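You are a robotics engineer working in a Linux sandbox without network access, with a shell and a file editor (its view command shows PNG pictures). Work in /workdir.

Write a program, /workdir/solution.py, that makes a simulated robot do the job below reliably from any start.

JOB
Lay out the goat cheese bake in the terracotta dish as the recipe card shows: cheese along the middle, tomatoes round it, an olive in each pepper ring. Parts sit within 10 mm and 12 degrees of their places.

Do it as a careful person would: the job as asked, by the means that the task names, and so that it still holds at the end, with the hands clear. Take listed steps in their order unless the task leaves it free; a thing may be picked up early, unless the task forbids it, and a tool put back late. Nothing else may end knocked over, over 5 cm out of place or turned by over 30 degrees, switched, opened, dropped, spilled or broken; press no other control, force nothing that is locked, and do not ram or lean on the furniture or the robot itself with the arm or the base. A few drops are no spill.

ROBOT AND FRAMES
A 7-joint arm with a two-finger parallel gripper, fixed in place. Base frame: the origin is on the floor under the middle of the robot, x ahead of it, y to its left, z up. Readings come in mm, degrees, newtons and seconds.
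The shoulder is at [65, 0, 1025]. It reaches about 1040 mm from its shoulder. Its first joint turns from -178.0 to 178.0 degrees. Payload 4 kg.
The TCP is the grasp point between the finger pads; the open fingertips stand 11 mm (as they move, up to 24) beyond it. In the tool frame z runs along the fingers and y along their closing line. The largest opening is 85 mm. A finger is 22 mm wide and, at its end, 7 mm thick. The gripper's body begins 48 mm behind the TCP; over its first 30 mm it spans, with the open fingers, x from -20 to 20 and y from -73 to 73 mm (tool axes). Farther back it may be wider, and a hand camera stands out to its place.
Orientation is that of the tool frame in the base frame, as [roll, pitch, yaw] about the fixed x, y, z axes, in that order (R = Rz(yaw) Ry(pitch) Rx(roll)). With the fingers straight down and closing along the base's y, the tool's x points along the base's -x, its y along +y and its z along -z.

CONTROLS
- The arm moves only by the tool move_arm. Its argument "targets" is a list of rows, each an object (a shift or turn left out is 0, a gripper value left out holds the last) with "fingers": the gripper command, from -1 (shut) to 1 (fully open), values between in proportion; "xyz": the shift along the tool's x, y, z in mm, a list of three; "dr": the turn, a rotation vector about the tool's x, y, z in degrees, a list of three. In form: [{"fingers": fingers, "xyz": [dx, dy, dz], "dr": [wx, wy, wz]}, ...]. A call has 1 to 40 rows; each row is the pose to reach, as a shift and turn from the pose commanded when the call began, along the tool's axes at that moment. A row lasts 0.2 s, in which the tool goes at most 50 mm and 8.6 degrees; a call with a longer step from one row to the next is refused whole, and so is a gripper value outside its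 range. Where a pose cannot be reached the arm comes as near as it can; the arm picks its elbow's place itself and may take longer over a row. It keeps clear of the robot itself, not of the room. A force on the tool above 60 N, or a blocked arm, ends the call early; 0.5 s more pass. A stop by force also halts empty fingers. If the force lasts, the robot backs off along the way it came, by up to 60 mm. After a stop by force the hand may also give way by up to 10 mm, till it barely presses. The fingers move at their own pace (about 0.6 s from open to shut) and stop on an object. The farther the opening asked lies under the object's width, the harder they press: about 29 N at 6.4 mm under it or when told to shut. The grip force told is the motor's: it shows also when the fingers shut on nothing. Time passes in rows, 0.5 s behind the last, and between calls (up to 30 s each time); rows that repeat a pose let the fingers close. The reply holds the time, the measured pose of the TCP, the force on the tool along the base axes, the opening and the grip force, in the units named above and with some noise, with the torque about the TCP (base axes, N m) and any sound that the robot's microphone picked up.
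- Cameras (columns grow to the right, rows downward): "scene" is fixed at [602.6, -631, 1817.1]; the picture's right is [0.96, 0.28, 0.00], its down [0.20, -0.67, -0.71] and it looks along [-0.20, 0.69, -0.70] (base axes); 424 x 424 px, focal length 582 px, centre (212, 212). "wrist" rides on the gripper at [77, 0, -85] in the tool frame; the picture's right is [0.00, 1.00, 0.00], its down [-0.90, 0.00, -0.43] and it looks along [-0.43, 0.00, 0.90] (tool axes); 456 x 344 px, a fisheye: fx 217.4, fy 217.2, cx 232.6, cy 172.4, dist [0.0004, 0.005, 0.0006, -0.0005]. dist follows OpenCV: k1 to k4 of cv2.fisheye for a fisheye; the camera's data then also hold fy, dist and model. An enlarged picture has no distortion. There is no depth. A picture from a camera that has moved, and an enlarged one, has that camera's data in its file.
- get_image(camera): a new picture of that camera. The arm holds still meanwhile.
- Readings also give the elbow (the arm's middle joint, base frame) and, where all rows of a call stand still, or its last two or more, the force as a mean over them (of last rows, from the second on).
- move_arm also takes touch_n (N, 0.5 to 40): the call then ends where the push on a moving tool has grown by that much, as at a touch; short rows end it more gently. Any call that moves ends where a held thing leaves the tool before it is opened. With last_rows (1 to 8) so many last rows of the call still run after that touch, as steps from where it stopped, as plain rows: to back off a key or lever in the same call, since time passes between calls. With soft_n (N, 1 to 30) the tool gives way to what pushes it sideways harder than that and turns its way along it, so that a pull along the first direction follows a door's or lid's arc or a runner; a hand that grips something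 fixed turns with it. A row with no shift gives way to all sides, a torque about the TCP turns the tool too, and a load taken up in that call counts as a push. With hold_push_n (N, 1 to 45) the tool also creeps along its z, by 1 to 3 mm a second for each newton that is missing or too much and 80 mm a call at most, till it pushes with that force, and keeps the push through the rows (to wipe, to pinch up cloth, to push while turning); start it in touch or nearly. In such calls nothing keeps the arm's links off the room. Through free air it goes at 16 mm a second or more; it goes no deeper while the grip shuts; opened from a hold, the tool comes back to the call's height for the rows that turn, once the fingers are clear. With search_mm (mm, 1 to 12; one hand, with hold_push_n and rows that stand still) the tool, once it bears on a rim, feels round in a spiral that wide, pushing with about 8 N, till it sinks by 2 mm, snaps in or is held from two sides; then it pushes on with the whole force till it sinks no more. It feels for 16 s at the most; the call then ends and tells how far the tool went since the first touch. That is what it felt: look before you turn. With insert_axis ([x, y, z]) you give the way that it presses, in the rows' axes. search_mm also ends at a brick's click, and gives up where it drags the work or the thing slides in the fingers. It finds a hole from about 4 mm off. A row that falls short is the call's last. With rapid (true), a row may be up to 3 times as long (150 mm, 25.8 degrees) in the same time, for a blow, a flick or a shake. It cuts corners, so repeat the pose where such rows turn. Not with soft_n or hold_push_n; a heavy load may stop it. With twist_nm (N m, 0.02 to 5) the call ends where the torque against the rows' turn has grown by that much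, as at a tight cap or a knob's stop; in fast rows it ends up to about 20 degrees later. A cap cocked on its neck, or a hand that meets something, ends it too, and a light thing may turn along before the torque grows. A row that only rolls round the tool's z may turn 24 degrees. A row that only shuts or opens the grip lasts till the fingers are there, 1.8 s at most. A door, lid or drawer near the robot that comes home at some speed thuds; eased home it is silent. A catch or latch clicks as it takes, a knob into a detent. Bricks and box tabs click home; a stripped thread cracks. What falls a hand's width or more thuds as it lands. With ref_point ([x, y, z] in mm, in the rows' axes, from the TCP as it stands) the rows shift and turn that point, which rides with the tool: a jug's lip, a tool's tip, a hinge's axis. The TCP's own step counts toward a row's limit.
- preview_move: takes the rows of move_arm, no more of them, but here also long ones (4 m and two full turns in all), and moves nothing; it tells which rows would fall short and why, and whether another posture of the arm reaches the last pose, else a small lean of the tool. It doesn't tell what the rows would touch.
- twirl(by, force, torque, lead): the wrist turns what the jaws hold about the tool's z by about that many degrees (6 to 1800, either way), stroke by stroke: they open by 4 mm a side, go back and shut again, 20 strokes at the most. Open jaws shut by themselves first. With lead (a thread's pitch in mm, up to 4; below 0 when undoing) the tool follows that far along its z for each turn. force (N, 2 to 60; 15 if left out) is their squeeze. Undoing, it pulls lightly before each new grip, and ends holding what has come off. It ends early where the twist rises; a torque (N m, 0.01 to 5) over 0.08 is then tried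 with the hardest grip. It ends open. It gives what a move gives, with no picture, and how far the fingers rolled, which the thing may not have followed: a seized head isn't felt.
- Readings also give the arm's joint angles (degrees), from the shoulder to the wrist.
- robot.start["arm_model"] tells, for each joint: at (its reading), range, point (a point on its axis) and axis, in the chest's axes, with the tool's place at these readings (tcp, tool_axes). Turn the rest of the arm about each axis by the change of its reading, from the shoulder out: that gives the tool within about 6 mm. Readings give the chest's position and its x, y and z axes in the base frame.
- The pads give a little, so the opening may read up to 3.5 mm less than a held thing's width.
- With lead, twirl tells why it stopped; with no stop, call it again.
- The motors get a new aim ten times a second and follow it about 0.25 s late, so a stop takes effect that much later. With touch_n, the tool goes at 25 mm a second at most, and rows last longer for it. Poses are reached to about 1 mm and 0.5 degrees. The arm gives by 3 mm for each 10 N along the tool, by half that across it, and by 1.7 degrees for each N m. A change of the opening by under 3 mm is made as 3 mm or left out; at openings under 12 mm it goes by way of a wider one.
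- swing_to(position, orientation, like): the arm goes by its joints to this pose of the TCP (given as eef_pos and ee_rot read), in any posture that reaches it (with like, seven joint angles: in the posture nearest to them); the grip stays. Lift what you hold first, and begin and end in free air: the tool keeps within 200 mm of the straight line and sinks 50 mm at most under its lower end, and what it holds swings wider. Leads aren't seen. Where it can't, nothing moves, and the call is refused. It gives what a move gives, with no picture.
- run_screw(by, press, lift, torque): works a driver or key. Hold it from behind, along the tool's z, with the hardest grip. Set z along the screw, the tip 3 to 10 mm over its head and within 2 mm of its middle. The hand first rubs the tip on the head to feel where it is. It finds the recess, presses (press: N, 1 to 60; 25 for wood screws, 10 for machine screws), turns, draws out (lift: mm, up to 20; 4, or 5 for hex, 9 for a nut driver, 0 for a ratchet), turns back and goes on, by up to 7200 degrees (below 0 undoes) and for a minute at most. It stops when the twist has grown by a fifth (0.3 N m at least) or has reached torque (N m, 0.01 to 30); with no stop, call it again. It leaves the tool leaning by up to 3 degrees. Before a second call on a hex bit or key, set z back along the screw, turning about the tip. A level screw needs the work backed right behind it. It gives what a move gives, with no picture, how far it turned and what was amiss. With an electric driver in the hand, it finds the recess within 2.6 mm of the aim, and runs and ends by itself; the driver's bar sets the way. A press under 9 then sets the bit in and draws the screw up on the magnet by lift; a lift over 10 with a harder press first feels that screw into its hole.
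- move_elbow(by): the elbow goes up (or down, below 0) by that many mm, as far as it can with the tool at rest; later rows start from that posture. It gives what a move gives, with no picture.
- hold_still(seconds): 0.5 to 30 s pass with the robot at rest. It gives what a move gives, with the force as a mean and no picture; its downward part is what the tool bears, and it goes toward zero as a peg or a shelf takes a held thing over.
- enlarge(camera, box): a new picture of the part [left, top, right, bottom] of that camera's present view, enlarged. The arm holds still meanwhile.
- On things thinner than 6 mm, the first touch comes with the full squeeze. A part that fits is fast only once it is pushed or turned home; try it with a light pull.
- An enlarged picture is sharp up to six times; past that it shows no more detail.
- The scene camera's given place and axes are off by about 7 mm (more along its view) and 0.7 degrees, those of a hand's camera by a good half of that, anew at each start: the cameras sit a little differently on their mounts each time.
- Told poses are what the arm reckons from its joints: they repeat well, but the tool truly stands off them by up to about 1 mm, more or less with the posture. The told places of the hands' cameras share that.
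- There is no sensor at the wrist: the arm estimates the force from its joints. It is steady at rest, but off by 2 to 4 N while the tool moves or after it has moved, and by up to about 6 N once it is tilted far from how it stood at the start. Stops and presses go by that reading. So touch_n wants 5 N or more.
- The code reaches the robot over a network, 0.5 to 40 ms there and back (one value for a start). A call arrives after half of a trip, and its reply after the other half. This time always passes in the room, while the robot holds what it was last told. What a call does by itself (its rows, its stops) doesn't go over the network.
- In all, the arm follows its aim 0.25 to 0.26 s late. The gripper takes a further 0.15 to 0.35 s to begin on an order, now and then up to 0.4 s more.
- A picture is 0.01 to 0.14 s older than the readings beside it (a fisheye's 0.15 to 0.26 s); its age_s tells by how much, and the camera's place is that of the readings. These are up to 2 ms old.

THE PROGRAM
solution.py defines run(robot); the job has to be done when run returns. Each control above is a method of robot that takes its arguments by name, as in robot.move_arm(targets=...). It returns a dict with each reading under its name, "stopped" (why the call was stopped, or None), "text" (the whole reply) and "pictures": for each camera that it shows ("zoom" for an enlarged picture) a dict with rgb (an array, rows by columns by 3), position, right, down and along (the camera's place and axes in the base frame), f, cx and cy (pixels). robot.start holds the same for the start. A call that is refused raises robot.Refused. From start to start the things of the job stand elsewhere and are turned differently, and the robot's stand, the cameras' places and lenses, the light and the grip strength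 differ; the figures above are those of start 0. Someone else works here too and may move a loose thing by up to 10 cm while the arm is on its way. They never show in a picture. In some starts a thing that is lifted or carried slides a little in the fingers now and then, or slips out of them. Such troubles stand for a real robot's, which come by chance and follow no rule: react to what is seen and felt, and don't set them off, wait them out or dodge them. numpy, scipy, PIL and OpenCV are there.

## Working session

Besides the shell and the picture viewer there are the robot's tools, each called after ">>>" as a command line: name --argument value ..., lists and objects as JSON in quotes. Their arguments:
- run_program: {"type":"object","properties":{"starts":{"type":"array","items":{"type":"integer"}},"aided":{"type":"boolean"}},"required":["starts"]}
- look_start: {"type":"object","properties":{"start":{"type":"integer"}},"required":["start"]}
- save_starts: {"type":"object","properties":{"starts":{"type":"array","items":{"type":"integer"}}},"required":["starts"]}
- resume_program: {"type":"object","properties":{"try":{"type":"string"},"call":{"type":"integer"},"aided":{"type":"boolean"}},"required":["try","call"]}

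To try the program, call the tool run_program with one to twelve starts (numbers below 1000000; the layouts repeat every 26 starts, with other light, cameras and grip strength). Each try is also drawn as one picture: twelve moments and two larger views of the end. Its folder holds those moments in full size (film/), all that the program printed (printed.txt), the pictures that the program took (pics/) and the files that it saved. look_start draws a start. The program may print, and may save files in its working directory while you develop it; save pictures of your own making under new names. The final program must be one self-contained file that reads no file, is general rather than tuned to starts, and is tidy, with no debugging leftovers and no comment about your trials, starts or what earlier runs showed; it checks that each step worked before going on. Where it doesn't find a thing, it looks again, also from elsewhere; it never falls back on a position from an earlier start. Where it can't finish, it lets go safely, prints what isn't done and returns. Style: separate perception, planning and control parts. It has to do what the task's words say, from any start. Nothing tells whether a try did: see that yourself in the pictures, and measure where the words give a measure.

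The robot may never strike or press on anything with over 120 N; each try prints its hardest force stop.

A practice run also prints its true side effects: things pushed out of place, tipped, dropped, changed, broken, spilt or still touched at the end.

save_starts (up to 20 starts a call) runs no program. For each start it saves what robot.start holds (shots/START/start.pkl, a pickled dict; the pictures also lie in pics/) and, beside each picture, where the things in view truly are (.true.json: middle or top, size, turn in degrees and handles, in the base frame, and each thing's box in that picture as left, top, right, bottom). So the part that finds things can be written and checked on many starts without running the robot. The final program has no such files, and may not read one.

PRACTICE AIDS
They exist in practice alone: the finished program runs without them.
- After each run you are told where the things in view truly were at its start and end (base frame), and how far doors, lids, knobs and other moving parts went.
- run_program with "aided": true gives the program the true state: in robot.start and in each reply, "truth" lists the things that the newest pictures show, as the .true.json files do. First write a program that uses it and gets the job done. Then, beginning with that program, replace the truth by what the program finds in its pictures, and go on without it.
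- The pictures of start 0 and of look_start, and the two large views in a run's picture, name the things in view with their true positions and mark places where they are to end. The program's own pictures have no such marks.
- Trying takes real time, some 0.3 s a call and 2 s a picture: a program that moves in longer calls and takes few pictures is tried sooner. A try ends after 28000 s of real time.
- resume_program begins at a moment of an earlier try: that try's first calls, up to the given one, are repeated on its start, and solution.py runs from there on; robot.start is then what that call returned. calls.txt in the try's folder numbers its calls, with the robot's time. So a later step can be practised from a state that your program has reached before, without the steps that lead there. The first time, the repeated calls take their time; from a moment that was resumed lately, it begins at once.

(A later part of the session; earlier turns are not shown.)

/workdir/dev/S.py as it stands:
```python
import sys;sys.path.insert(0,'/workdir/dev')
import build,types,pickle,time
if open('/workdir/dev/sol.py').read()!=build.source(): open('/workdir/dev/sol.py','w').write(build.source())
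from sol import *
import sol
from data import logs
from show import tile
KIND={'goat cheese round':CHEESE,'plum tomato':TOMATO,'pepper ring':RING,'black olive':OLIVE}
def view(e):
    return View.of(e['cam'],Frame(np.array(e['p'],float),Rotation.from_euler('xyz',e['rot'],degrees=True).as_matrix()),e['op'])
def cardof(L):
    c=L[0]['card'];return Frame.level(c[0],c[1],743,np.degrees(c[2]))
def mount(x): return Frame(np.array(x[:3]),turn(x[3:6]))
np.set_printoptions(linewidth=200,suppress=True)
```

```bash
cd /workdir; cat src/e_control.py; cat src/c_fitting.py
```

```text
# ======================================================================================
# Control
# ======================================================================================

class Arm:
    """Moves the arm and the fingers, and checks that they did as asked."""
    HOLDING_FORCE = 1.0
    SQUEEZE = {CHEESE: 3.0, RING: 4.6, TOMATO: 6.6, OLIVE: 4.2}  # closing past the width, mm

    def __init__(self, robot):
        self.robot, self.reading = robot, robot.start
        self.aimed_opening = WIDE_OPEN

    @property
    def pose(self):
        return Frame(np.array(self.reading["eef_pos"], float),
                     Rotation.from_euler("xyz", self.reading["ee_rot"], degrees=True).as_matrix())

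    @property
    def opening(self):
        return self.reading["opening"]

    @property
    def holding(self):
        return self.reading["gripper_force"] > self.HOLDING_FORCE

    @property
    def jolted(self):
        """Whether the last move ended early only because the held part gave a little."""
        return self.holding and "left the tool" in (self.reading["stopped"] or "")

    def command(self, control, **arguments):
        try:
            self.reading = control(**arguments)
        except self.robot.Refused as refusal:
            raise Trouble(f"the robot refused: {refusal}") from refusal

    def follow(self, poses, **guard):
        """Pass through the poses. Returns why the arm stopped early, or None."""
        aimed = self.pose
        poses = list(poses)
        while poses:
            batch, poses = poses[:20], poses[20:]
            steps = [aimed.inverse() @ pose for pose in batch + batch[-1:] * (0 if poses else 2)]
            self.command(self.robot.move_arm, targets=[
                {"xyz": step.origin.tolist(), "dr": turn_vector(step.axes).tolist(),
                 "fingers": self.aimed_opening / 42.5 - 1} for step in steps], **guard)
            if self.reading["stopped"]:
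                return self.reading["stopped"]
            aimed = batch[-1]
        return None

    def slide(self, goal, step=30.0, **guard):
        """Go straight to a pose near by. Returns why the arm stopped early, or None."""
        for _ in range(4):
            stop = self.follow(straight_path(self.pose, goal, step), **guard)
            if not self.jolted:
                break
        return stop

    def rise(self, height):
        if self.pose.origin[2] < height - 2:
            self.slide(self.pose.shifted(UP * (height - self.pose.origin[2])))

    def head_for(self, goal, around, step):
        last_joint = self.reading["joint angles"][6]
        now = last_joint + wrap(twist(self.pose) - last_joint)
        stop = self.follow(plan_path(self.pose, now, goal, around, step))
        if stop and not self.jolted:
            raise Trouble(f"stopped on the way: {stop}")

    def travel(self, goal, around, step=40.0):
        """Go to a pose through free air, never lower than the lower end."""
        for _ in range(5):
            self.head_for(goal, around, step)
            self.turn_shoulder_back(around)
            self.raise_elbow()
            miss = self.pose.inverse() @ goal
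            if np.linalg.norm(miss.origin) < 5 and np.linalg.norm(turn_vector(miss.axes)) < 2:
                return
        raise Trouble("the arm did not get there")

    def turn_shoulder_back(self, around):
        """When the elbow passes over the shoulder, the first joint may spin half round and
        would then soon meet its end. Swing it back, high above everything."""
        side = bearing(wrist(self.pose))
        elbow_ahead = (np.array(self.reading["elbow"]) - SHOULDER) @ heading(side)
        if elbow_ahead < 80 or self.reading["joint angles"][1] > 0:
            return
        self.rise(CARRY_Z + 100)
        aloft = Frame(SHOULDER + 430 * heading(side) + 75 * UP, pointing(side, 0 * UP))
        self.head_for(aloft, around, 30)
        if self.pose.origin[2] > SHOULDER[2] + 50:
            with suppress(Trouble):
                self.command(self.robot.swing_to, position=self.reading["eef_pos"],
                             orientation=self.reading["ee_rot"],
                             like=[float(side), 20, 0, 90, 0, 75, 0])

    def raise_elbow(self):
        """Bring the elbow back up if it has swung aside, where the arm is less exact."""
        line = unit(wrist(self.pose))
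        elbow = np.array(self.reading["elbow"]) - SHOULDER
        elbow -= line * (elbow @ line)
        highest = np.linalg.norm(elbow) * np.hypot(*line[:2])
        if elbow[2] < 0.94 * highest:
            self.command(self.robot.move_elbow, by=float(highest - elbow[2]))

    def feel_to(self, goal, step):
        """Go straight to a pose, stopping at a touch. Returns how far short it ended."""
        self.slide(goal, step, touch_n=7)
        return np.linalg.norm(goal.origin - self.pose.origin)

    def open_to(self, opening):
        """Set the fingers and wait till they have come to rest."""
        self.aimed_opening = float(np.clip(opening, 0, WIDE_OPEN))
        self.follow([self.pose])
        self.command(self.robot.hold_still, seconds=0.5)

    def grip(self, kind, width):
        """Close in one stroke on a part of about this width, firmly but not so as to bruise
        it. Returns whether the fingers stopped on it."""
        self.open_to(width - self.SQUEEZE[kind])
        return self.holding and self.opening < width + 3

    def release(self):
        """Open just enough to free what is held, and draw the fingers back from it."""
        for _ in range(3):
            self.open_to(self.opening + RELEASE_GAP + 2.5)
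            if not self.holding:
                break
        self.slide(backed(self.pose, 40), 15)


class Camera:
    """Takes pictures with the wrist camera."""

    def __init__(self, arm):
        self.arm = arm
        self.plain = View.of(arm.robot.start["pictures"]["wrist"])
        self.seat = arm.pose.inverse() @ self.plain.eye
        self.mount = Frame.level(0, 0, 0, 0)

    def view(self, reply, name):
        as_told = View.of(reply["pictures"][name], self.arm.pose, self.arm.opening)
        return as_told.remounted(self.mount)

    def look(self):
        return self.view(self.arm.robot.get_image(camera="wrist"), "wrist")

    def zoom(self, target, radius):
        """An enlarged picture of what lies within a radius of the target."""
        now = replace(self.plain, eye=self.arm.pose @ self.seat)
        size = np.array(now.tones.shape[1::-1])
        angle = np.arctan(radius / np.linalg.norm(target - now.eye.origin))
        half = min(size.min() // 2 - 1, int(now.picture["f"] * angle))
        middle = np.clip(now.project(target), half, size - half).astype(int)
        box = np.r_[middle - half, middle + half].tolist()
        return self.view(self.arm.robot.enlarge(camera="wrist", box=box), "zoom")


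# ======================================================================================
# Perception: fitting outlines
# ======================================================================================

DISH, BOARD, RINGED = "dish", "board", "olive in a ring"
ANGLES = np.linspace(0, 2 * np.pi, 48, endpoint=False)
SPOKES = np.column_stack([np.cos(ANGLES), np.sin(ANGLES), 0 * ANGLES])
LEVEL = 9.0

# What is greater inside a thing than outside, as weights of the tones; None for any change.
# In a ring an olive lies among dark shadows and mirrors the green all round its edge, so
# there it is told by its redness, which ends a little inside its outline.
INSIDE = {CHEESE: None, RING: None, TOMATO: (1, 0.3, -0.2), OLIVE: (-0.5, -0.5, -1),
          RINGED: (1, 0, 0), DISH: (1, 0, 0), BOARD: (-1, -1, 0.5)}
FAINT_EDGE = {CHEESE: 0.008, RING: 0.04, TOMATO: 0.04, OLIVE: 0.05,
              RINGED: 0.02, DISH: 0.02, BOARD: 0.03}
ANY_CHANGE = np.array([1.5, 1.5, 1.0], np.float32)


def skin(length, flat, radii):
    """Points on the skin of an oblong part, whose flat underside lies `flat` below its axis.
    The radii go by rows from its front end to its back, and in each row once round."""
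    steps = np.linspace(0, np.pi, 61)
    radii = np.pad(radii, ((1, 1), (0, 0)))
    radii = CubicSpline(np.linspace(0, np.pi, len(radii)), radii)(steps)
    radii = resample(radii, len(ANGLES), axis=1)
    return np.column_stack([np.repeat(length / 2 * np.cos(steps), len(ANGLES)),
                            (radii * np.cos(ANGLES)).ravel(),
                            np.maximum(radii * np.sin(ANGLES), -flat).ravel()])


SKINS = {TOMATO: skin(61.7, 16.2, [[1.2, 4.6, 4.1, 8.0, 8.3, 7.3, 10.2, 8.8],
                                   [14.0, 13.8, 11.5, 14.3, 15.4, 13.6, 14.0, 16.7],
                                   [17.7, 15.6, 15.3, 16.5, 18.9, 15.4, 11.7, 19.7],
                                   [17.7, 16.4, 15.3, 17.1, 19.0, 18.3, 17.3, 19.8],
                                   [16.7, 15.3, 13.5, 15.7, 16.8, 17.6, 17.8, 17.3],
                                   [13.2, 12.2, 10.2, 12.3, 13.6, 14.2, 15.1, 13.9],
                                   [7.7, 6.7, 4.8, 6.5, 9.1, 9.3, 8.7, 7.5]]),
         OLIVE: skin(22.84, 8.5, [[4.33, 3.79, 3.75, 4.11, 5.07, 4.82],
                                  [7.47, 6.92, 7.14, 7.71, 8.37, 8.28],
                                  [8.63, 8.09, 8.02, 8.86, 9.44, 9.37],
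                                  [7.58, 7.01, 7.17, 7.95, 8.34, 8.34],
                                  [4.77, 3.99, 4.06, 4.39, 5.35, 5.18]])}
SKINS[RINGED] = SKINS[OLIVE] * (1 - 2.4 / np.array(SIZE[OLIVE]))

# The edges of the round parts: radius, height, +1 for an outer edge or -1 for a hole, and
# between which slopes of the view onto the wall there (above 0 from outside) they show.
CIRCLES = {CHEESE: [(23.6, 8.5, 1, -9, 0), (22.4, 10, 1, 0, 9), (23.6, -8.5, 1, 0.1, 9)],
           RING: [(19.4, 5.0, 1, -9, 9), (15.1, 5.0, -1, -9, 9),
                  (20.3, -4.5, 1, 0.2, 9), (15.1, -5.0, -1, -9, -0.25)]}

# How far an outline may differ from the above: all round, then in waves along it.
BUMP_DOUBTS = {CHEESE: [0.2] + [0.7] * 6, RING: [0.2] + [0.7] * 6,
               TOMATO: [0.12], OLIVE: [0.1], RINGED: [0.2]}
FINE_TOLERANCE = {TOMATO: 0.3, OLIVE: 0.12}  # how closely an outline can be matched at best
ROLL_MARGIN = {TOMATO: 0.0, OLIVE: 0.07}  # by how much a rolled fit must beat an upright one


def looks(kind, centre):
    """What a part looks like where it lies, as a key to the tables above."""
    return RINGED if kind == OLIVE and centre[2] > CHEESE_TOP_Z else kind


def spread(loop, toward):
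    """The points of a loop, spaced evenly as seen from this direction."""
    closed = np.r_[loop, loop[:1]]
    run = np.r_[0, np.linalg.norm(np.cross(np.diff(closed, axis=0), toward), axis=1).cumsum()]
    even = np.linspace(0, run[-1], len(loop), endpoint=False)
    return np.column_stack([np.interp(even, run, values) for values in closed.T])


def outline(kind, eye):
    """The edges of a part that show from `eye`: points and their anticlockwise tangents,
    all in the part's own frame."""
    if kind in SKINS:
        toward = unit(eye)
        side = unit(np.cross(toward, [0.6, 0.8, 0.01]))
        outward = SPOKES[:, :2] @ np.array([side, np.cross(toward, side)])
        seen = SKINS[kind] / (np.linalg.norm(eye) - SKINS[kind] @ toward)[:, None]
        points = spread(SKINS[kind][(seen @ outward.T).argmax(0)], toward)
        return points, unit(np.roll(points, -1, 0) - np.roll(points, 1, 0))
    points, tangents, face = [], [], np.copysign(1, eye[2])
    for radius, height, sense, low, high in CIRCLES[kind]:
        slope = np.clip((SPOKES @ eye - radius) / (abs(eye[2]) + 1e-6), -8, 8)
        spokes = SPOKES[(slope > low) & (slope <= high)]
        points.append(radius * spokes + face * height * UP)
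        tangents.append(face * sense * np.cross(UP, spokes))
    if abs(unit(eye)[2]) < 0.7:  # seen from the side, its wall ends in two straight edges
        radius, _, half_height = np.array(SIZE[kind]) / 2
        aside = np.degrees(np.arccos(radius / np.hypot(*eye[:2])))
        for side, height in grid([-1, 1], np.arange(2, 2 * half_height - 1, 2) - half_height):
            points.append([radius * heading(bearing(eye) + side * aside) + height * UP])
            tangents.append([side * UP])
    return np.concatenate(points), np.concatenate(tangents)


def bumped(points, bumps):
    """The points of a part's outline, moved in or out by its own size and unevenness."""
    angle = np.arctan2(points[:, 1], points[:, 0])
    waves = [np.cos(0 * angle)] + [wave(k * angle) for k in (2, 3, 4) for wave in (np.cos, np.sin)]
    return points + unit(points * [1, 1, 0]) * (bumps @ waves[:len(bumps)])[:, None]


def outward_in(view, points, tangents):
    """The pixels of edge points, and the direction out of the thing at each."""
    pixels = view.project(points)
    along = unit(view.project(points + tangents) - pixels)
    return pixels, along[:, ::-1] * [-1, 1]


@dataclass(frozen=True, eq=False)
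class Edges:
    """Where a view shows an edge near each of some expected points, and how clearly."""
    view: View
    pixels: np.ndarray
    outward: np.ndarray
    weights: np.ndarray
    shown: np.ndarray
    scale: float

    @staticmethod
    def near(view, kind, points, tangents, reach):
        pixels, outward = outward_in(view, points, tangents)
        scale = view.pixels_per_mm(points.mean(0))
        steps = int(2 * reach * scale) + 7
        offsets = np.arange(-steps, steps + 1) / 2
        line = pixels[:, None] + outward[:, None] * offsets[:, None]
        along = outward[:, None, ::-1] * [1, -1]
        profile = np.mean([sample(view.tones, line + shift * along) for shift in range(-3, 4)], 0)
        drop = -2 * ndimage.gaussian_filter1d(profile, 2, axis=1, order=1)
        strength = (np.linalg.norm(drop * ANY_CHANGE, axis=-1) if INSIDE[kind] is None
                    else np.maximum(drop @ INSIDE[kind], 0))
        clarity = strength ** 2 / (strength ** 2 + FAINT_EDGE[kind] ** 2)
        peak = strength == ndimage.maximum_filter1d(strength, 7, axis=1)
        within = np.abs(offsets) <= reach * scale + 0.5
        nearness = np.exp(-(offsets / (reach * scale + 1)) ** 2)
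        merit = peak * within * clarity * strength ** 0.3 * nearness
        if kind == DISH:  # the gloss on the rim makes a second edge, a little farther in
            merit *= np.exp(offsets / scale / 3.5)
        rows, best = np.arange(len(points)), merit.argmax(1).clip(1, 2 * steps - 1)
        before, at, after = (strength[rows, best + k] for k in (-1, 0, 1))
        nudge = np.clip((after - before) / (2 * at - before - after + 1e-9) / 4, -0.25, 0.25)
        shown = view.shows(points)
        return Edges(view, pixels + outward * (offsets[best] + nudge)[:, None], outward,
                     clarity[rows, best] * (merit.max(1) > 0) * shown, shown, scale)

    def misses(self, points, view=None):
        """How far these points lie outside the edges that were found, in mm."""
        pixels = (view or self.view).project(points)
        return ((pixels - self.pixels) * self.outward).sum(1) / self.scale


def settle(kind, views, shape, values, doubt, reaches, tolerance, aim=lambda view, values: view):
    """Change the values till the outline that they describe lies on the views' edges.

    shape(view, values) gives the outline as the view sees it now, as a function that
    returns its points and tangents for any values. `doubt` is how far each value may
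    well be off. Returns the values and the share of the outline that lies on edges.
    """
    first = values = np.array(values, float)
    for reach in reaches:
        drawn = [shape(view, values) for view in views]
        found = [Edges.near(aim(view, values), kind, *draw(values), reach)
                 for view, draw in zip(views, drawn)]
        weights = np.concatenate([edges.weights for edges in found])

        def misses(trial):
            return np.concatenate([edges.misses(draw(trial)[0], aim(view, trial))
                                   for view, draw, edges in zip(views, drawn, found)])

        for _ in range(3):
            now = misses(values)
            change = 100 * np.column_stack([misses(values + step) - now
                                            for step in np.diag(doubt) / 100])
            trust = weights / (1 + (now / max(tolerance, reach / 3)) ** 2) ** 2 / tolerance ** 2
            values = values - doubt * np.linalg.solve(
                change.T * trust @ change + np.eye(len(values)),
                change.T * trust @ now + (values - first) / doubt)
    shown = sum(edges.shown.sum() for edges in found)
    support = weights @ np.exp(-(misses(values) / (2 * tolerance)) ** 2)
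    return values, support / max(shown, len(weights) / 2)


def edge_field(view, kind):
    """For each pixel the direction out of the thing, if an edge of it runs near by."""
    faint = FAINT_EDGE[kind]
    if INSIDE[kind] is None:
        square = (slopes(view.tones * ANY_CHANGE, 1.5) ** 2).sum(-1)
        edges = square / (np.abs(square) + faint ** 2)
    else:
        drop = -slopes(view.tones @ np.float32(INSIDE[kind]), 1.0)
        edges = drop * np.abs(drop) / (np.abs(drop) ** 2 + faint ** 2)
    return cv2.merge([edges.real.astype(np.float32), edges.imag.astype(np.float32)])


def likely_frames(views, kind, centre, turns, shifts, count):
    """The best few of all these turns and shifts of a part, judged by the views' edges."""
    kind, scores = looks(kind, centre), np.zeros((len(turns), len(shifts)))
    for view in views:
        edges = cv2.GaussianBlur(edge_field(view, kind), (0, 0), view.pixels_per_mm(centre))
        moves = view.project(centre + shifts) - view.project(centre)
        for row, axes in zip(scores, turns):
            frame = Frame(centre, axes)
            points, tangents = outline(kind, frame.inner(view.eye.origin))
            pixels, outward = outward_in(view, frame.outer(points), tangents @ axes.T)
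            wanted = (outward @ [1, 1j]) ** (2 if INSIDE[kind] is None else 1)
            wanted = np.column_stack([wanted.real, wanted.imag]) / len(points)
            row += sample(edges, pixels + moves[:, None]).reshape(len(shifts), -1) @ wanted.ravel()
    return [Frame(centre + shifts[scores[k].argmax()], turns[k])
            for k in np.argsort(-scores.max(1))[:count]]


def refine_part(views, kind, frame, shift_doubt, turn_doubt, tolerance=0.4, slack=()):
    """Fit a part that is nearly in this frame. The doubts go along the frame's axes.
    With slack, the last view may be off by so much to the right and down."""
    look = looks(kind, frame.origin)
    bumps = slice(6, 6 + len(BUMP_DOUBTS[look]))

    def posed(values):
        return frame @ Frame(values[:3], turn(values[3:6]))

    def shape(view, values):
        points, tangents = outline(look, posed(values).inner(view.eye.origin))

        def draw(trial):
            pose = posed(trial)
            return pose.outer(bumped(points, trial[bumps])), tangents @ pose.axes.T
        return draw

    def aim(view, values):
        loose = slack and view is views[-1]
        return view.remounted(Frame.level(*values[-2:], 0, 0)) if loose else view

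    doubt = np.r_[shift_doubt, turn_doubt, BUMP_DOUBTS[look], slack]
    values, support = settle(look, views, shape, 0 * doubt, doubt, (2.5, 2.5, 2, 1.5, 1),
                             tolerance, aim)
    return Part(kind, posed(values), support)


def recheck_part(views, part):
    """Fit a part again that should still be as it was."""
    yaw_doubt = 0.01 if part.kind in ROUND else 5
    return refine_part(views, part.kind, part.frame, [3, 3, 0.5], [0.01, 0.01, yaw_doubt])


def rested(part, levels):
    """The part laid flat on the nearest of these levels, if it is close to lying so."""
    if part.frame.tilt > LEVEL:
        return part
    height = min(np.array(levels) + SIZE[part.kind][2] / 2, key=lambda z: abs(z - part.centre[2]))
    if abs(height - part.centre[2]) > 8:
        height = max(part.centre[2], TABLE_Z + SIZE[part.kind][2] / 2)
    return replace(part, frame=Frame.level(*part.centre[:2], height, part.frame.yaw))


def measure_part(views, guess, levels, rises):
    """Fit a part near a guess to close views from different sides.

    `levels` are the surfaces that it may lie on; a round part may lean from one to another.
    `rises` are the heights above the guess that are tried.
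    """
    kind, steps = guess.kind, np.arange(-14, 15, 2)
    shift_doubt = [5, 5, 5 if len(rises) > 1 else 0.5]

    def fits(turns, turn_doubt, rises):
        frames = likely_frames(views, kind, guess.centre, turns, grid(steps, steps, rises), 4)
        return [refine_part(views, kind, frame, shift_doubt, turn_doubt) for frame in frames]

    def merit(part):
        off_level = np.abs(np.array(levels) + SIZE[kind][2] / 2 - part.centre[2]).min()
        return part.score + 0.07 * (part.frame.tilt < LEVEL and off_level < 4.5)

    if kind not in ROUND:
        turns = [turn(UP * yaw) for yaw in range(0, 360, 15)]
        found = fits(turns, [0.01, 0.01, 10], rises)
    else:
        found = [fits([np.eye(3)], [0.01] * 3, rises[k:k + 3])[0] for k in range(0, len(rises), 3)]
        if len(levels) > 1:
            turns = [turn(tilt * heading(side)) for tilt, step in ((12, 45), (22, 30), (33, 24))
                     for side in range(0, 360, step)]
            found += fits(turns, [10, 10, 0.01], rises)
        if len(rises) > 1 and max(map(merit, found)) < 0.75:  # it may have fallen on its edge
            turns = [turn(tilt * heading(side)) for tilt, end in ((54, 360), (72, 360), (90, 180))
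                     for side in range(0, end, 15)]
            found += fits(turns, [10, 10, 0.01], rises + (SIZE[kind][0] - SIZE[kind][2]) / 2)
    return rested(max(found, key=merit), levels)


def measure_roll(views, part):
    """An oblong part that was fitted as upright, with its roll if it has rolled over.
    That shows only in fine differences of its outline."""
    def fits(rolls, turn_doubt):
        return [refine_part(views, part.kind, part.frame @ Frame(0 * UP, yawed_and_rolled(*angles)),
                            [3, 3, 3], turn_doubt, FINE_TOLERANCE[part.kind], slack=(1, 1))
                for angles in product((0, 180), rolls)]

    to_beat = max(fit.score for fit in fits([0], [0.01, 0.01, 5])) + ROLL_MARGIN[part.kind]
    rolled = [fit for fit in fits(range(60, 301, 30), [10, 10, 10]) if fit.score > to_beat]
    if not rolled:
        return part
    best = max(rolled, key=attrgetter("score"))
    lying = Part.lying(part.kind, np.r_[best.centre[:2], part.foot],
                       yawed_and_rolled(best.frame.yaw, best.roll))
    return replace(lying, score=max(part.score, best.score))


def rim_shape(values):
    """The dish's outline for the values x, y and yaw."""
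    dish = Frame.level(values[0], values[1], RIM_Z + 0.5, values[2])
    spokes = np.r_[SPOKES, SPOKES @ turn(UP * 180 / len(SPOKES))]
    radii = np.r_[DISH_RADII, 0]
    return dish.outer(spokes * radii), unit(np.cross(UP, spokes) * radii) @ dish.axes.T


def measure_dish(views, dish):
    """Fit the dish's rim. Returns its frame and how well the views bear it out."""
    values, support = settle(DISH, views, lambda *_: rim_shape, [*dish.origin[:2], dish.yaw],
                             np.array([10, 10, 5.0]), (8, 4, 2), 0.5)
    return Frame.level(values[0], values[1], TABLE_Z, values[2]), support


def dish_stands(view, dish):
    """Whether the part of the rim that this view shows is where the dish should be."""
    seen, support = measure_dish([view], dish)
    rim, _ = rim_shape([*seen.origin[:2], seen.yaw])
    shown = view.shows(rim)
    return (support > min(0.38, 0.76 * shown.mean())
            and np.abs(rim_distance(dish, rim[shown])).mean() < 4)


def measure_mount(views, dish):
    """How the wrist camera sits off its told place, from views of the dish's rim."""
    def mount(values):
        return Frame(values[3:6], turn(values[6:]))

    guess = [*dish.origin[:2], dish.yaw] + [0] * 6
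    doubt = np.array([20, 20, 5, 4, 4, 4, 0.5, 0.5, 0.5])
    values, support = settle(DISH, views, lambda *_: rim_shape, guess, doubt, (12, 8, 5, 3, 2), 0.5,
                             lambda view, values: view.remounted(mount(values)))
    return mount(values), Frame.level(values[0], values[1], TABLE_Z, values[2]), support


def measure_board(views, board):
    """Fit the edges of the cutting board."""
    steps = np.linspace(-0.45, 0.45, 16)
    side = np.column_stack([0 * steps + 0.5, steps, 0 * steps])
    points = np.concatenate([side @ turn(UP * 90 * k).T for k in range(4)])
    tangents = np.repeat([heading(90 * k + 90) for k in range(4)], len(steps), 0)

    def draw(values):
        frame = Frame.level(values[0], values[1], BOARD_Z, values[2])
        return frame.outer(points * [*BOARD_SIZE, 0]), tangents @ frame.axes.T

    values, _ = settle(BOARD, views, lambda *_: draw, [*board.origin[:2], board.yaw],
                       np.array([10, 10, 3.0]), (10, 6, 3), 1.0)
    return Frame.level(values[0], values[1], BOARD_Z, values[2])
```

```bash
cd /workdir; diff -r dev/src_v6 src | grep -v '^---' | head -300; cat dev/shim.py
```

```text
diff -r dev/src_v6/a_head.py src/a_head.py
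10c10
< from operator import itemgetter
> from operator import attrgetter, itemgetter
15a16
> from scipy.signal import resample
23c24
< SIZE = {CHEESE: (48.0, 48.0, 20.0), TOMATO: (63.0, 38.5, 33.0),
> SIZE = {CHEESE: (48.0, 48.0, 20.0), TOMATO: (61.7, 38.5, 33.0),
26d26
< SYMMETRY = {CHEESE: 15, RING: 15, TOMATO: 360, OLIVE: 180}  # turns that leave a part as it was
65a66,69
> def yawed_and_rolled(yaw, roll):
>     return turn(UP * yaw) @ turn([roll, 0, 0])
> 
> 
121a126,129
>     @staticmethod
>     def lying(kind, underside, axes):
>         return Part(kind, Frame(underside - UP * Part(kind, Frame(0 * UP, axes)).foot, axes))
> 
134a143,146
>     def underside(self):
>         return np.r_[self.centre[:2], self.foot]
> 
>     @property
139,140c151,161
<     def underside(self):
<         return np.r_[self.centre[:2], self.foot]
>     def roll(self):
>         """How far it is turned about its long axis."""
>         return np.degrees(np.arctan2(self.frame.axes[2, 1], self.frame.axes[2, 2]))
> 
>     @property
>     def rolled_over(self):
>         return self.kind not in ROUND and abs(self.roll) > 30
> 
>     def upright(self):
>         """The part as it would lie if it had not rolled."""
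>         return replace(self, frame=Frame.level(*self.centre, self.frame.yaw))
diff -r dev/src_v6/c_fitting.py src/c_fitting.py
20,35c20,43
< def skin(length, left, right, flatness, warp=(0, 0, 0)):
<     """Points on the skin of an oblong part. `left` and `right` give how far it reaches to
<     either side, at even steps round its outline from the front end to the back. `warp` is
<     how it slopes lengthwise and crosswise, and how it twists."""
<     steps, round_about = grid(np.linspace(0, np.pi, 61), ANGLES).T
<     left, right = (CubicSpline(np.linspace(0, np.pi, len(side) + 2), [0, *side, 0])(steps)
<                    for side in (left, right))
<     girth = (left + right) / 2
<     x, y = length / 2 * np.cos(steps), (left - right) / 2 + girth * np.cos(round_about)
<     z = flatness * girth * np.sin(round_about) + np.dot(warp, [x, y, x * y])
<     return np.column_stack([x, y, z])
< 
< 
< SKINS = {TOMATO: skin(61.6, [6.4, 15.8, 18.1, 18.0, 16.7, 13.1, 7.5],
<                       [8.2, 15.4, 19.3, 19.4, 17.3, 14.2, 9.9], 0.76, (-0.035, -0.05, -0.005)),
<          OLIVE: skin(23, [4.5, 7.7, 8.8, 7.7, 4.5], [4.5, 7.7, 8.8, 7.7, 4.5], 0.98)}
> def skin(length, flat, radii):
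>     """Points on the skin of an oblong part, whose flat underside lies `flat` below its axis.
>     The radii go by rows from its front end to its back, and in each row once round."""
>     steps = np.linspace(0, np.pi, 61)
>     radii = np.pad(radii, ((1, 1), (0, 0)))
>     radii = CubicSpline(np.linspace(0, np.pi, len(radii)), radii)(steps)
>     radii = resample(radii, len(ANGLES), axis=1)
>     return np.column_stack([np.repeat(length / 2 * np.cos(steps), len(ANGLES)),
>                             (radii * np.cos(ANGLES)).ravel(),
>                             np.maximum(radii * np.sin(ANGLES), -flat).ravel()])
> 
> 
> SKINS = {TOMATO: skin(61.7, 16.2, [[1.2, 4.6, 4.1, 8.0, 8.3, 7.3, 10.2, 8.8],
>                                    [14.0, 13.8, 11.5, 14.3, 15.4, 13.6, 14.0, 16.7],
>                                    [17.7, 15.6, 15.3, 16.5, 18.9, 15.4, 11.7, 19.7],
>                                    [17.7, 16.4, 15.3, 17.1, 19.0, 18.3, 17.3, 19.8],
>                                    [16.7, 15.3, 13.5, 15.7, 16.8, 17.6, 17.8, 17.3],
>                                    [13.2, 12.2, 10.2, 12.3, 13.6, 14.2, 15.1, 13.9],
>                                    [7.7, 6.7, 4.8, 6.5, 9.1, 9.3, 8.7, 7.5]]),
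>          OLIVE: skin(22.84, 8.5, [[4.33, 3.79, 3.75, 4.11, 5.07, 4.82],
>                                   [7.47, 6.92, 7.14, 7.71, 8.37, 8.28],
>                                   [8.63, 8.09, 8.02, 8.86, 9.44, 9.37],
>                                   [7.58, 7.01, 7.17, 7.95, 8.34, 8.34],
>                                   [4.77, 3.99, 4.06, 4.39, 5.35, 5.18]])}
46a55,56
> FINE_TOLERANCE = {TOMATO: 0.3, OLIVE: 0.12}  # how closely an outline can be matched at best
> ROLL_MARGIN = {TOMATO: 0.0, OLIVE: 0.07}  # by how much a rolled fit must beat an upright one
203,204c213,215
< def refine_part(views, kind, frame, shift_doubt, turn_doubt):
<     """Fit a part that is nearly in this frame. The doubts go along the frame's axes."""
> def refine_part(views, kind, frame, shift_doubt, turn_doubt, tolerance=0.4, slack=()):
>     """Fit a part that is nearly in this frame. The doubts go along the frame's axes.
>     With slack, the last view may be off by so much to the right and down."""
205a217
>     bumps = slice(6, 6 + len(BUMP_DOUBTS[look]))
215c227
<             return pose.outer(bumped(points, trial[6:])), tangents @ pose.axes.T
>             return pose.outer(bumped(points, trial[bumps])), tangents @ pose.axes.T
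218,219c230,236
<     doubt = np.r_[shift_doubt, turn_doubt, BUMP_DOUBTS[look]]
<     values, support = settle(look, views, shape, 0 * doubt, doubt, (2.5, 2.5, 2, 1.5, 1), 0.4)
>     def aim(view, values):
>         loose = slack and view is views[-1]
>         return view.remounted(Frame.level(*values[-2:], 0, 0)) if loose else view
> 
>     doubt = np.r_[shift_doubt, turn_doubt, BUMP_DOUBTS[look], slack]
>     values, support = settle(look, views, shape, 0 * doubt, doubt, (2.5, 2.5, 2, 1.5, 1),
>                              tolerance, aim)
257c274
<         turns = [turn(UP * yaw) for yaw in range(0, SYMMETRY[kind], 15)]
>         turns = [turn(UP * yaw) for yaw in range(0, 360, 15)]
269a287,304
> 
> 
> def measure_roll(views, part):
>     """An oblong part that was fitted as upright, with its roll if it has rolled over.
>     That shows only in fine differences of its outline."""
>     def fits(rolls, turn_doubt):
>         return [refine_part(views, part.kind, part.frame @ Frame(0 * UP, yawed_and_rolled(*angles)),
>                             [3, 3, 3], turn_doubt, FINE_TOLERANCE[part.kind], slack=(1, 1))
>                 for angles in product((0, 180), rolls)]
> 
>     to_beat = max(fit.score for fit in fits([0], [0.01, 0.01, 5])) + ROLL_MARGIN[part.kind]
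>     rolled = [fit for fit in fits(range(60, 301, 30), [10, 10, 10]) if fit.score > to_beat]
>     if not rolled:
>         return part
>     best = max(rolled, key=attrgetter("score"))
>     lying = Part.lying(part.kind, np.r_[best.centre[:2], part.foot],
>                        yawed_and_rolled(best.frame.yaw, best.roll))
>     return replace(lying, score=max(part.score, best.score))
diff -r dev/src_v6/d_planning.py src/d_planning.py
47,48c47,49
< WRIST_BACK = 309.5
< LEAST_STRETCH, MOST_STRETCH, MOST_TWIST = 280.0, 722.0, 138.0
> UPPER_ARM, FOREARM, WRIST_BACK = 420.8, 314.3, 309.5
> LEAST_STRETCH, MOST_STRETCH = 280.0, 722.0
> MOST_TWIST, MOST_TILT, LEAST_BEND = 138.0, 58.0, 6.0
81a83,97
> def wrist_bend(tool):
>     """How far the hand hangs down from the line of the forearm, with the elbow up.
>     Below 0 the wrist would flip over."""
>     stretch = np.linalg.norm(wrist(tool))
>     cosine = (FOREARM ** 2 + stretch ** 2 - UPPER_ARM ** 2) / (2 * FOREARM * stretch)
>     forearm = np.arccos(np.clip(cosine, -1, 1)) - np.arcsin(wrist(tool)[2] / stretch)
>     hand = np.arctan2(-tool.axes[2, 2], tool.axes[:, 2] @ heading(bearing(wrist(tool))))
>     return np.degrees(hand - forearm)
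> 
> 
> def comfortable(tool):
>     return (abs(twist(tool)) < MOST_TWIST and wrist_bend(tool) > LEAST_BEND
>             and tool.axes[2, 2] < -np.cos(np.radians(MOST_TILT)))
> 
> 
88c104
<     """Points on the fingers, the gripper's body and the camera, in the tool frame."""
>     """Points on the fingers, the gripper's body, the camera and the wrist, in the tool frame."""
94c110,111
<                  grid([55, 110], [-30, 0, 30], [-65, -160]), 50 * SPOKES[::4] - 180 * UP]
>                  grid([55, 110], [-30, 0, 30], [-65, -160]),
>                  50 * SPOKES[::4] - 180 * UP, 55 * SPOKES[::4] - WRIST_BACK * UP]
113c130
<         room above a flat top counts fourfold."""
>         room above a flat top counts fourfold. The hand may not straddle the dish's wall."""
118a136
>         beside_wall = np.minimum(wall, above(SAUCE_Z)) if np.median(rim) < -4 else rim
120c138
<                 np.maximum.reduce([rim, points[:, 2] - RIM_Z, np.minimum(wall, above(SAUCE_Z))])]
>                 np.maximum(beside_wall, points[:, 2] - RIM_Z)]
167c185,186
<         return np.linalg.norm(move.origin) < 14 and np.linalg.norm(turn_vector(move.axes)) < 35
>         return (np.linalg.norm(move.origin) < 14 and np.linalg.norm(turn_vector(move.axes)) < 35
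>                 and not self.part.rolled_over)
175c194
<          OLIVE: ({90: 0}, {5.5: 0}, {0: 0, -5: 1.5, 5: 1.5})}
>          OLIVE: ({90: 0, 270: 0}, {5.5: 0}, {0: 0, -5: 1.5, 5: 1.5})}
180c199
< SKEW_ANGLES = {angle: abs(angle - 90) / 15 for angle in range(0, 180, 15)}
> SKEW_ANGLES = {angle: abs(angle % 180 - 90) / 15 for angle in range(0, 360, 15)}
189,190c208,209
< def grips(kind, skew):
<     """The ways to hold a part, the cheapest first."""
> def cross_grips(kind, skew=False):
>     """The ways to hold a part across its middle."""
209c228
<     return sorted(found, key=lambda grip: grip.cost)
>     return found
218a238,260
> def end_grips(kind):
>     """The ways to hold an oblong part by its ends, so that leaning the hand rolls it."""
>     length, beyond_middle = SIZE[kind][0], 6 if kind == TOMATO else 1
>     tools = [Frame(0 * UP, pointing(yaw, 0 * UP) @ turn([0, pitch, 0]))
>              for yaw, pitch in grid([90, 270], range(-56, 57, 8))]
>     return [Grip(backed(tool, fingertip(length) - beyond_middle), length, 3 + tool.tilt / 30)
>             for tool in tools]
> 
> 
> def parking_grips(part):
>     """All ways to get hold of a part, also those too inexact to lay it in its place."""
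>     if part.on_edge:
>         return edge_grips(part.kind)
>     grips = cross_grips(part.kind, skew=True) + (end_grips(TOMATO) if part.kind == TOMATO else [])
>     return as_rolled(part, grips)
> 
> 
> def as_rolled(part, grips):
>     """Grips meant for an upright part, fitted to one that may have rolled over."""
>     back = Frame(0 * UP, turn([-part.roll if part.rolled_over else 0, 0, 0]))
>     return [replace(grip, tool=back @ grip.tool) for grip in grips]
> 
> 
224c266
<     for yaw in range(0, 360, SYMMETRY[kind]):
>     for yaw in range(0, 360, 15) if kind in ROUND else [0]:
228c270
<         if margin < 0 or abs(twist(tool)) > MOST_TWIST:
>         if margin < 0 or not comfortable(tool):
239c281
< def plan_transfer(part, goals, around, skew=False):
> def plan_transfer(part, grips, goals, around):
243c285
<     for grip in edge_grips(part.kind) if part.on_edge else grips(part.kind, skew):
>     for grip in sorted(grips, key=attrgetter("cost")):
257,259c299,306
< def resting_frames(part, spots):
<     """The frames in which a part may be let go on these spots. One that stands on its edge
<     is let go at a slant, from which it falls flat."""
> def plan_placing(part, goals, around):
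>     """The best way to take a part straight to its place."""
>     return plan_transfer(part, cross_grips(part.kind), goals, around)
> 
> 
> def resting_frames(part, spots, roll=0.0):
>     """The frames in which a part may be let go on these spots, an oblong one with this roll.
>     One that stands on its edge is let go at a slant, from which it falls flat."""
261a309,310
>     elif part.kind in ROUND:
>         turns = [np.eye(3)]
263,265c312,322
<         turns = [turn(UP * yaw) for yaw in range(0, SYMMETRY[part.kind], 45)]
<     return [Frame(spot - UP * Part(part.kind, Frame(0 * UP, axes)).foot, axes)
<             for spot in spots for axes in turns]
>         turns = [yawed_and_rolled(yaw, roll) for yaw in range(0, 360, 45)]
>     return [Part.lying(part.kind, spot, axes).frame for spot in spots for axes in turns]
> 
> 
> def plan_righting(part, spots, around):
>     """The best way to lay a part that has rolled over on one of these free spots, rolled
>     back as far as the hand can lean."""
>     rests = sorted({max(0, abs(part.roll) - back) for back in (88, 76, 64, 48)})
>     stops = [(stop, rest / 4) for rest in rests
>              for stop in resting_frames(part, spots, np.copysign(rest, part.roll))]
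>     return plan_transfer(part, as_rolled(part, end_grips(part.kind)), stops, around)
269,271c326,331
<     """The best way to lay a part on one of these free spots."""
<     stops = [(stop, 0) for stop in resting_frames(part, spots)]
<     return plan_transfer(part, stops, around, skew=True)
>     """The best way to lay a part on one of these free spots, if possible the right way up."""
>     plan = plan_righting(part, spots, around) if part.rolled_over else Transfer()
>     if plan.cost < np.inf:
>         return plan
>     stops = [(stop, 0) for stop in resting_frames(part, spots[:4], part.roll * part.rolled_over)]
>     return plan_transfer(part, parking_grips(part), stops, around)
277,279c337,339
<     stops = [(stop, DETOUR_COST + plan_transfer(Part(part.kind, stop), goals, around).cost)
<              for stop in resting_frames(part, spots)]
<     return plan_transfer(part, sorted(stops, key=itemgetter(1)), around, skew=True)
>     stops = [(stop, DETOUR_COST + plan_placing(Part(part.kind, stop), goals, around).cost)
>              for stop in resting_frames(part, spots[:4])]
>     return plan_transfer(part, parking_grips(part), sorted(stops, key=itemgetter(1)), around)
diff -r dev/src_v6/f_job.py src/f_job.py
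9c9
<     TRIES = 20
>     TRIES, ROLLING_TRIES = 24, 12
24a25
>         self.restless = {OLIVE}  # kinds that may have rolled over; tomatoes only after a mishap
191a193,194
>         if part.kind in self.restless and place is None:
>             part = measure_roll(views, part)
292,293c295,296
<             frame = frame.shifted(over_ring) @ Frame.level(0, 0, 0, self.OLIVE_TWIST)
<             return [(frame.shifted(UP * drop), drop / 2) for drop in (0, 3, 5.7, 8, 11)]
>             return [(frame.shifted(over_ring) @ Frame.level(0, 0, drop, yaw + self.OLIVE_TWIST),
>                      drop / 2) for drop in (0, 3, 5.7, 8, 11) for yaw in (0, 180)]
299a303,305
>     def loose_beside(self, part):
>         return [other for parts in self.loose.values() for other in parts if apart(part, other)]
> 
301,302c307
<         """A few points near a part where another of its sort lay flat before."""
<         loose = [other for parts in self.loose.values() for other in parts]
>         """Points where a part lay flat before, the nearest first. The tray is for tomatoes."""
304c309
<                  if (other.kind == TOMATO) == (part.kind == TOMATO)]
>                  if part.kind == TOMATO or other.kind != TOMATO]
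306c311
<                  and all(spacing(spot, other.centre) > 60 for other in loose)
>                  and all(spacing(spot, other.centre) > 60 for other in self.loose_beside(part))
308c313,314
<         if (part.kind == TOMATO or part.on_edge) and not self.in_dish(part.centre):
>         may_stay = part.kind == TOMATO or part.on_edge or part.rolled_over
>         if may_stay and not self.in_dish(part.centre):
310c316
# ---- development logging (not part of the final program) ----
import pickle as _pickle, time as _time, traceback as _tb
_LOG=[];_TXT=open('trace.txt','w');_STATE={}
_KIND={'goat cheese round':CHEESE,'plum tomato':TOMATO,'pepper ring':RING,'black olive':OLIVE}
def _say(*a): print('%6.1f'%_STATE.get('clock',0),*a,file=_TXT,flush=True)
def _vs(part):
    T=[t for t in _STATE.get('truth') or [] if _KIND.get(t['name'])==part.kind]
    s='%s %s yaw %.0f tilt %.0f sc %.2f'%(part.kind[:6],part.centre.round(1),part.frame.yaw,part.roll if part.rolled_over else part.frame.tilt,part.score)
    if T:
        t=min(T,key=lambda t:np.linalg.norm(part.centre-t['centre']))
        s+=' | err %s dyaw %.0f truetilt %.0f'%((part.centre-t['centre']).round(1),0 if part.kind in ROUND else wrap(part.frame.yaw-t['yaw'],360 if part.kind==TOMATO else 180),t['tilt'])
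    return s
def _held(r):
    if r['gripper_force']<1 or not r.get('truth'): return ''
    tool=Frame(np.array(r['eef_pos'],float),Rotation.from_euler('xyz',r['ee_rot'],degrees=True).as_matrix())
    t=min(r['truth'],key=lambda t:np.linalg.norm(tool.inner(t['centre'])-[0,0,15]))
    return 'HELD %s yaw %.0f tilt %.0f'%(tool.inner(t['centre']).round(1),wrap(t['yaw']-tool.yaw),t['tilt'])
class _Robot:
    def __init__(s,r): s._r=r;s.start=r.start;s.Refused=r.Refused;s.n=0
    def __getattr__(s,name):
        f=getattr(s._r,name)
        def call(**kw):
            s.n+=1;r=f(**kw);_STATE['clock']=r.get('clock',_STATE.get('clock',0))
            if r.get('truth'): _STATE['truth']=r['truth']
            if name in('get_image','enlarge'):
                who=[fr.name for fr in _tb.extract_stack() if fr.name in vars(Cook)]
                _LOG.append(dict(n=s.n,tag=who[-1],who=who,cam=list(r['pictures'].values())[-1] if name=='get_image' else r['pictures']['zoom'],truth=r.get('truth'),p=_STATE['cook'].arm.reading['eef_pos'],rot=_STATE['cook'].arm.reading['ee_rot'],op=_STATE['cook'].arm.reading['opening'],box=kw.get('box'),mount=_STATE['cook'].camera.mount.origin.tolist()+turn_vector(_STATE['cook'].camera.mount.axes).tolist()))
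                _say('  #%d pic'%s.n,len(_LOG)-1,who[-1])
            else:
                snd=[l for l in r['text'].split('\n') if 'sound' in l.lower() or 'thud' in l.lower()]
                _say('  #%d'%s.n,name,len(kw.get('targets',[])),'T' if 'touch_n' in kw else '',r['eef_pos'],'F',r['contact_force'],'op %.1f/%.1f'%(r['opening'],_STATE['cook'].arm.aimed_opening),'g',r['gripper_force'],'j7',','.join('%d'%r['joint angles'][k] for k in (0,1,2,6)),(r['stopped'] or '')[:60],*snd,_held(r))
            return r
        return call
def _wrap(name,show):
    f=globals()[name]
    def g(*a,**k):
        r=f(*a,**k);_say(name,show(r,*a));return r
    globals()[name]=g
def _idx(views): return [next((i for i in range(len(_LOG)-1,-1,-1) if _LOG[i]['cam'] is v.picture),None) for v in views]
_FITS=[]
def _fit(name):
    def show(r,views,guess,*_):
        _FITS.append((name,_idx(views),guess.kind,guess.frame.origin,guess.frame.axes,r.frame.origin,r.frame.axes,r.score));return _vs(r)
    _wrap(name,show)
_fit('measure_roll');_fit('measure_part');_fit('recheck_part')
def _dish(d):
    T=[t for t in _STATE.get('truth') or [] if 'dish' in t['name']]
    return '%s %.1f'%(d.origin[:2].round(1),d.yaw)+(' | err %s %.1f'%((d.origin-T[0]['centre'])[:2].round(1),wrap(d.yaw-T[0]['yaw'],180)) if T else '')
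_wrap('measure_dish',lambda r,*a:_dish(r[0])+' sup %.2f'%r[1])
_wrap('measure_mount',lambda r,*a:'%s %s '%(r[0].origin.round(1),turn_vector(r[0].axes).round(2))+_dish(r[1])+' sup %.2f'%r[2])
_wrap('find_parts',lambda r,v,k,*a:k+' '+' '.join('(%d,%d)%.2f'%(*p.centre[:2],p.score) for p in r))
_PLANS=[]
def _fr(f): return None if f is None else (f.origin,f.axes)
def _plan(r,part,goals,ar):
    if part.rolled_over and r.cost<np.inf: _say('roll %.0f -> %.0f'%(part.roll,r.result.roll),'bend %.0f %.0f'%(wrist_bend(r.pick),wrist_bend(r.put)))
    pp=lambda p:(p.kind,_fr(p.frame),p.score)
    _PLANS.append(dict(t=_STATE['clock'],part=pp(part),goals=[(_fr(g),c) for g,c in goals],card=_fr(ar.card),dish=_fr(ar.dish),board=_fr(ar.board),placed=[pp(p) for p in ar.placed],loose=[pp(p) for p in ar.loose],shunned=[_fr(p) for p in ar.shunned]))
    if r.cost==np.inf: return 'NONE'
    return 'w %.1f open %.1f cost %.1f/%.1f pick tilt %.0f tw %.0f put tilt %.0f tw %.0f room %.1f %.1f nb %d%s'%(r.grip.width,r.opening,r.grip.cost,r.cost,r.pick.tilt,twist(r.pick),r.put.tilt,twist(r.put),ar.room(r.pick.outer(hand_points(r.opening))),ar.room(r.put.outer(hand_points(r.grip.width+RELEASE_GAP))),len(ar.loose),' NUDGE'*int(r.is_nudge))
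_pt=plan_transfer;_pd=plan_detour
def plan_transfer(*a,**k):
    r=_pt(*a,**k)
    if not _STATE.get('detour'): _say('plan_transfer',_plan(r,a[0],*a[2:]))
    return r
def plan_detour(part,spots,goals,ar):
    _STATE['detour']=1;r=_pd(part,spots,goals,ar);_STATE['detour']=0;_say('plan_detour',len(spots),_plan(r,part,goals,ar));return r
_init=Cook.__init__
def _i(s,r): _STATE['cook']=s;_init(s,r)
Cook.__init__=_i
_fill=Cook.fill;_SNAP={}
def _snap(c):
    pp=lambda p:(p.kind,_fr(p.frame),p.score)
    return dict(card=_fr(c.card),dish=_fr(c.dish),board=_fr(c.board),wood=c.wood,loose={k:[pp(p) for p in v] for k,v in c.loose.items()},placed={c.places.index(k):pp(p) for k,p in c.placed.items()},vacated=[pp(p) for p in c.vacated],mount=_fr(c.camera.mount),tries=list(c.tries.values()))
def _restore(c,d):
    fr=lambda f:f and Frame(*f);pp=lambda p:Part(p[0],fr(p[1]),p[2])
    c.card,c.dish,c.board,c.wood=fr(d['card']),fr(d['dish']),fr(d['board']),d['wood'];c.camera.mount=fr(d['mount'])
    c.loose={k:[pp(p) for p in v] for k,v in d['loose'].items()};c.placed={c.places[k]:pp(p) for k,p in d['placed'].items()};c.vacated=[pp(p) for p in d['vacated']]
def _resume(folder,call):
    def prepare(c): _restore(c,_pickle.load(open('/workdir/runs/%s/snap.pkl'%folder,'rb'))[call])
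    Cook.prepare=prepare;_STATE['resume']=1
def _f(s,place):
    _say('==== FILL',place,'after call',s.robot.n);_SNAP[s.robot.n]=_snap(s)
    try: _fill(s,place)
    except Trouble as t: _say('TROUBLE',t);raise
    _say('RESULT',place,np.round(place.error(s.placed[place].frame),1) if place in s.placed else None)
Cook.fill=_f
_run=run
def run(robot):
    np.set_printoptions(suppress=True);t0=_time.process_time()
    rb=_Robot(robot)
    if _STATE.get('resume'): rb.start=robot.get_image(camera='wrist')|robot.hold_still(seconds=.5)|{'pictures':robot.get_image(camera='wrist')['pictures']}
    try: _run(rb)
    finally:
        if _STATE.get('truth'):
            T=_STATE['truth']+robot.get_image(camera='scene')['truth'];T=list({(t['name'],*t['centre']):t for t in T}.values());d=[t for t in T if 'dish' in t['name']][-1];c=_STATE['cook']
            D=Frame.level(*d['centre'][:2],TABLE_Z,c.dish.yaw+wrap(d['yaw']-c.dish.yaw,180));out=[];worst=[0,0]
            for pl in recipe():
                g=D@pl.frame;t=min((t for t in T if _KIND.get(t['name'])==pl.kind),key=lambda t:spacing(t['centre'],g.origin));e=np.linalg.norm(g.origin-t['centre']);a=t['tilt'] if pl.kind in ROUND else abs(wrap(t['yaw']-g.yaw,180))
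                worst=[max(worst[0],e),max(worst[1],a)];out.append('%s%.0f/%.0f%s'%(pl.kind[0],e,a,'r%d'%t['tilt'] if t['tilt']>6 else ''))
            _say('END worst %.1f %.1f :'%tuple(worst),*out)
        _say('cpu',_time.process_time()-t0);c=_STATE['cook']
        _pickle.dump(_SNAP,open('snap.pkl','wb'));_pickle.dump(_LOG,open('log.pkl','wb'));_pickle.dump(dict(fits=_FITS,plans=_PLANS,card=c.card and (c.card.origin,c.card.axes),wood=c.wood),open('fits.pkl','wb'))
```

```bash
cd /workdir; cat dev/t_width2.py; export OMP_NUM_THREADS=1 OPENBLAS_NUM_THREADS=1; timeout 500 python3 dev/t_width2.py 2>&1 | tail -40; ls dev | tr '\n' ' '
```

```text
from S import *
rows=pickle.load(open('/tmp/tw.pkl','rb'));D=[]
for run,op,g,axes,pos,cen,yaw,c,tilt,k in rows:
    part=Frame.level(*cen[:2],760.3,yaw);tool=Frame(pos,axes);grip=part.inverse()@tool
    P=grip.inner(SKINS[TOMATO]);P=P[(np.abs(P[:,0])<11)&(P[:,2]<fingertip(37))]
    w=np.ptp(P[:,1]);y=grip.axes[:,1]*np.sign(grip.axes[1,1]);slope=np.degrees(np.arcsin(y[2]))
    F0=g;W=op+0.14*g
    peak=k*(W+1-31.9)/(1+.14*k)
    for _ in range(20): dent=np.interp(peak,[7,10.7,13.5,15.7,20],[.5,.9,1.2,1.6,2.8]);peak=k*(W+dent-31.9)/(1+.14*k)
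    D.append((slope,w,W+dent,k,op,g,tilt,fingertip(37)-c[2],peak,np.degrees(np.arcsin(abs(grip.axes[2,0])))))
D=np.array(D);np.set_printoptions(suppress=True,precision=1,linewidth=150)
print('slope n  skinw  West(sd)  depth tiltHeld pitch')
for s in (-20,-10,0,10,20):
    m=np.abs(D[:,0]-s)<5
    if m.any(): print(s,m.sum(),D[m,1].mean().round(1),D[m,2].mean().round(1),D[m,2].std().round(1),D[m,7].mean().round(1),D[m,6].mean().round(1),D[m,9].mean().round(0))
for s in (-10,0,10):
    m=np.abs(D[:,0]-s)<5
    for lo,hi in ((1.5,2.5),(2.5,3.3),(3.3,4.1),(4.1,4.8),(4.8,6)):
        q=m&(D[:,3]>lo)&(D[:,3]<=hi)
        if q.any(): print(s,'k',lo,hi,q.sum(),'W',D[q,2].mean().round(1),D[q,2].std().round(1),'op',D[q,4].mean().round(1),'F',D[q,5].mean().round(1),'peak',D[q,8].mean().round(1),D[q,8].max().round(1))
slope n  skinw  West(sd)  depth tiltHeld pitch
-10 28 38.6 39.6 1.0 5.6 0.6 3.0
0 159 38.0 39.0 0.9 5.7 0.6 3.0
10 48 37.1 36.1 0.7 5.6 0.3 3.0
-10 k 1.5 2.5 4 W 39.5 0.2 op 36.8 F 11.1 peak 13.0 14.3
-10 k 2.5 3.3 12 W 39.8 1.2 op 36.2 F 12.2 peak 16.1 19.8
-10 k 3.3 4.1 5 W 39.7 1.2 op 35.6 F 12.5 peak 18.6 21.3
-10 k 4.1 4.8 3 W 39.9 0.2 op 35.1 F 14.6 peak 21.7 22.1
-10 k 4.8 6 4 W 38.9 0.8 op 34.6 F 11.9 peak 21.3 23.9
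0 k 1.5 2.5 35 W 38.3 0.4 op 36.0 F 9.6 peak 10.6 12.9
0 k 2.5 3.3 70 W 39.0 0.8 op 35.9 F 11.6 peak 15.0 20.6
0 k 3.3 4.1 35 W 39.4 0.9 op 35.3 F 13.2 peak 18.5 22.4
0 k 4.1 4.8 16 W 39.2 1.1 op 34.9 F 12.6 peak 19.9 23.1
0 k 4.8 6 3 W 39.0 1.7 op 34.9 F 13.1 peak 20.7 24.4
10 k 1.5 2.5 12 W 35.9 0.2 op 34.6 F 5.4 peak 6.7 7.8
10 k 2.5 3.3 17 W 36.3 0.3 op 34.6 F 7.2 peak 9.0 10.8
10 k 3.3 4.1 8 W 36.1 0.4 op 34.1 F 8.2 peak 10.2 11.2
10 k 4.1 4.8 7 W 36.5 0.6 op 34.2 F 8.8 peak 12.4 15.0
10 k 4.8 6 4 W 34.8 1.6 op 33.1 F 5.4 peak 9.1 14.5
S.py _card.py build.py cal.pkl cal0.py cal1.py card.py card2.py card3.py card4.py card5.py chk.py collect_base.py collect_run.py data.py e_roll.py e_roll2.py ed.py exp1.py exp10.py exp11.py exp12.py exp13.py exp14.py exp15.py exp16.py exp17.py exp18.py exp19.py exp2.py exp20.py exp21.py exp22.py exp23.py exp24.py exp25.py exp26.py exp27.py exp28.py exp29.py exp3.py exp30.py exp31.py exp32.py exp33.py exp34.py exp4.py exp5.py exp6.py exp7.py exp8.py exp9.py exp_base.py fault1.py fault2.py grips.py holds.py lib.py mkcases.py mont.py olives.py pic.py pics2.py r.py rimp.py rimv.py shape.py shape3.py shape4.py shim.py show.py sol.py spk.py src_v1 src_v2 src_v3 src_v4 src_v5 src_v6 stats.py str.pkl t_cal.py t_can.py t_corner.py t_dbg.py t_edge.py t_find.py t_fit.py t_free.py t_grip.py t_grip2.py t_hit.py t_j7.py t_k.py t_map.py t_moved.py t_none.py t_ol.py t_ol2.py t_ol3.py t_ol4.py t_oli.py t_oli2.py t_oli3.py t_over.py t_plan.py t_push.py t_push2.py t_push3.py t_push4.py t_put.py t_put2.py t_reach.py t_rect.py t_ref.py t_refit.py t_right.py t_ring.py t_ring2.py t_roll.py t_roll2.py t_roll3.py t_sc.py t_sil.py t_sil2.py t_skin.py t_slab.py t_slide.py t_stand.py t_str.py t_str2.py t_str3.py t_str4.py t_str5.py t_str6.py t_str7.py t_surv.py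 t_tom.py t_tom2.py t_tom3.py t_ts.py t_views.py t_width.py t_width2.py t_zone.py tidy1.py tile.py tomfit.py tomfit2.py tomfit3.py tomgrip.py tr.py trim.py v_ch.py v_fp.py v_ol.py 
```

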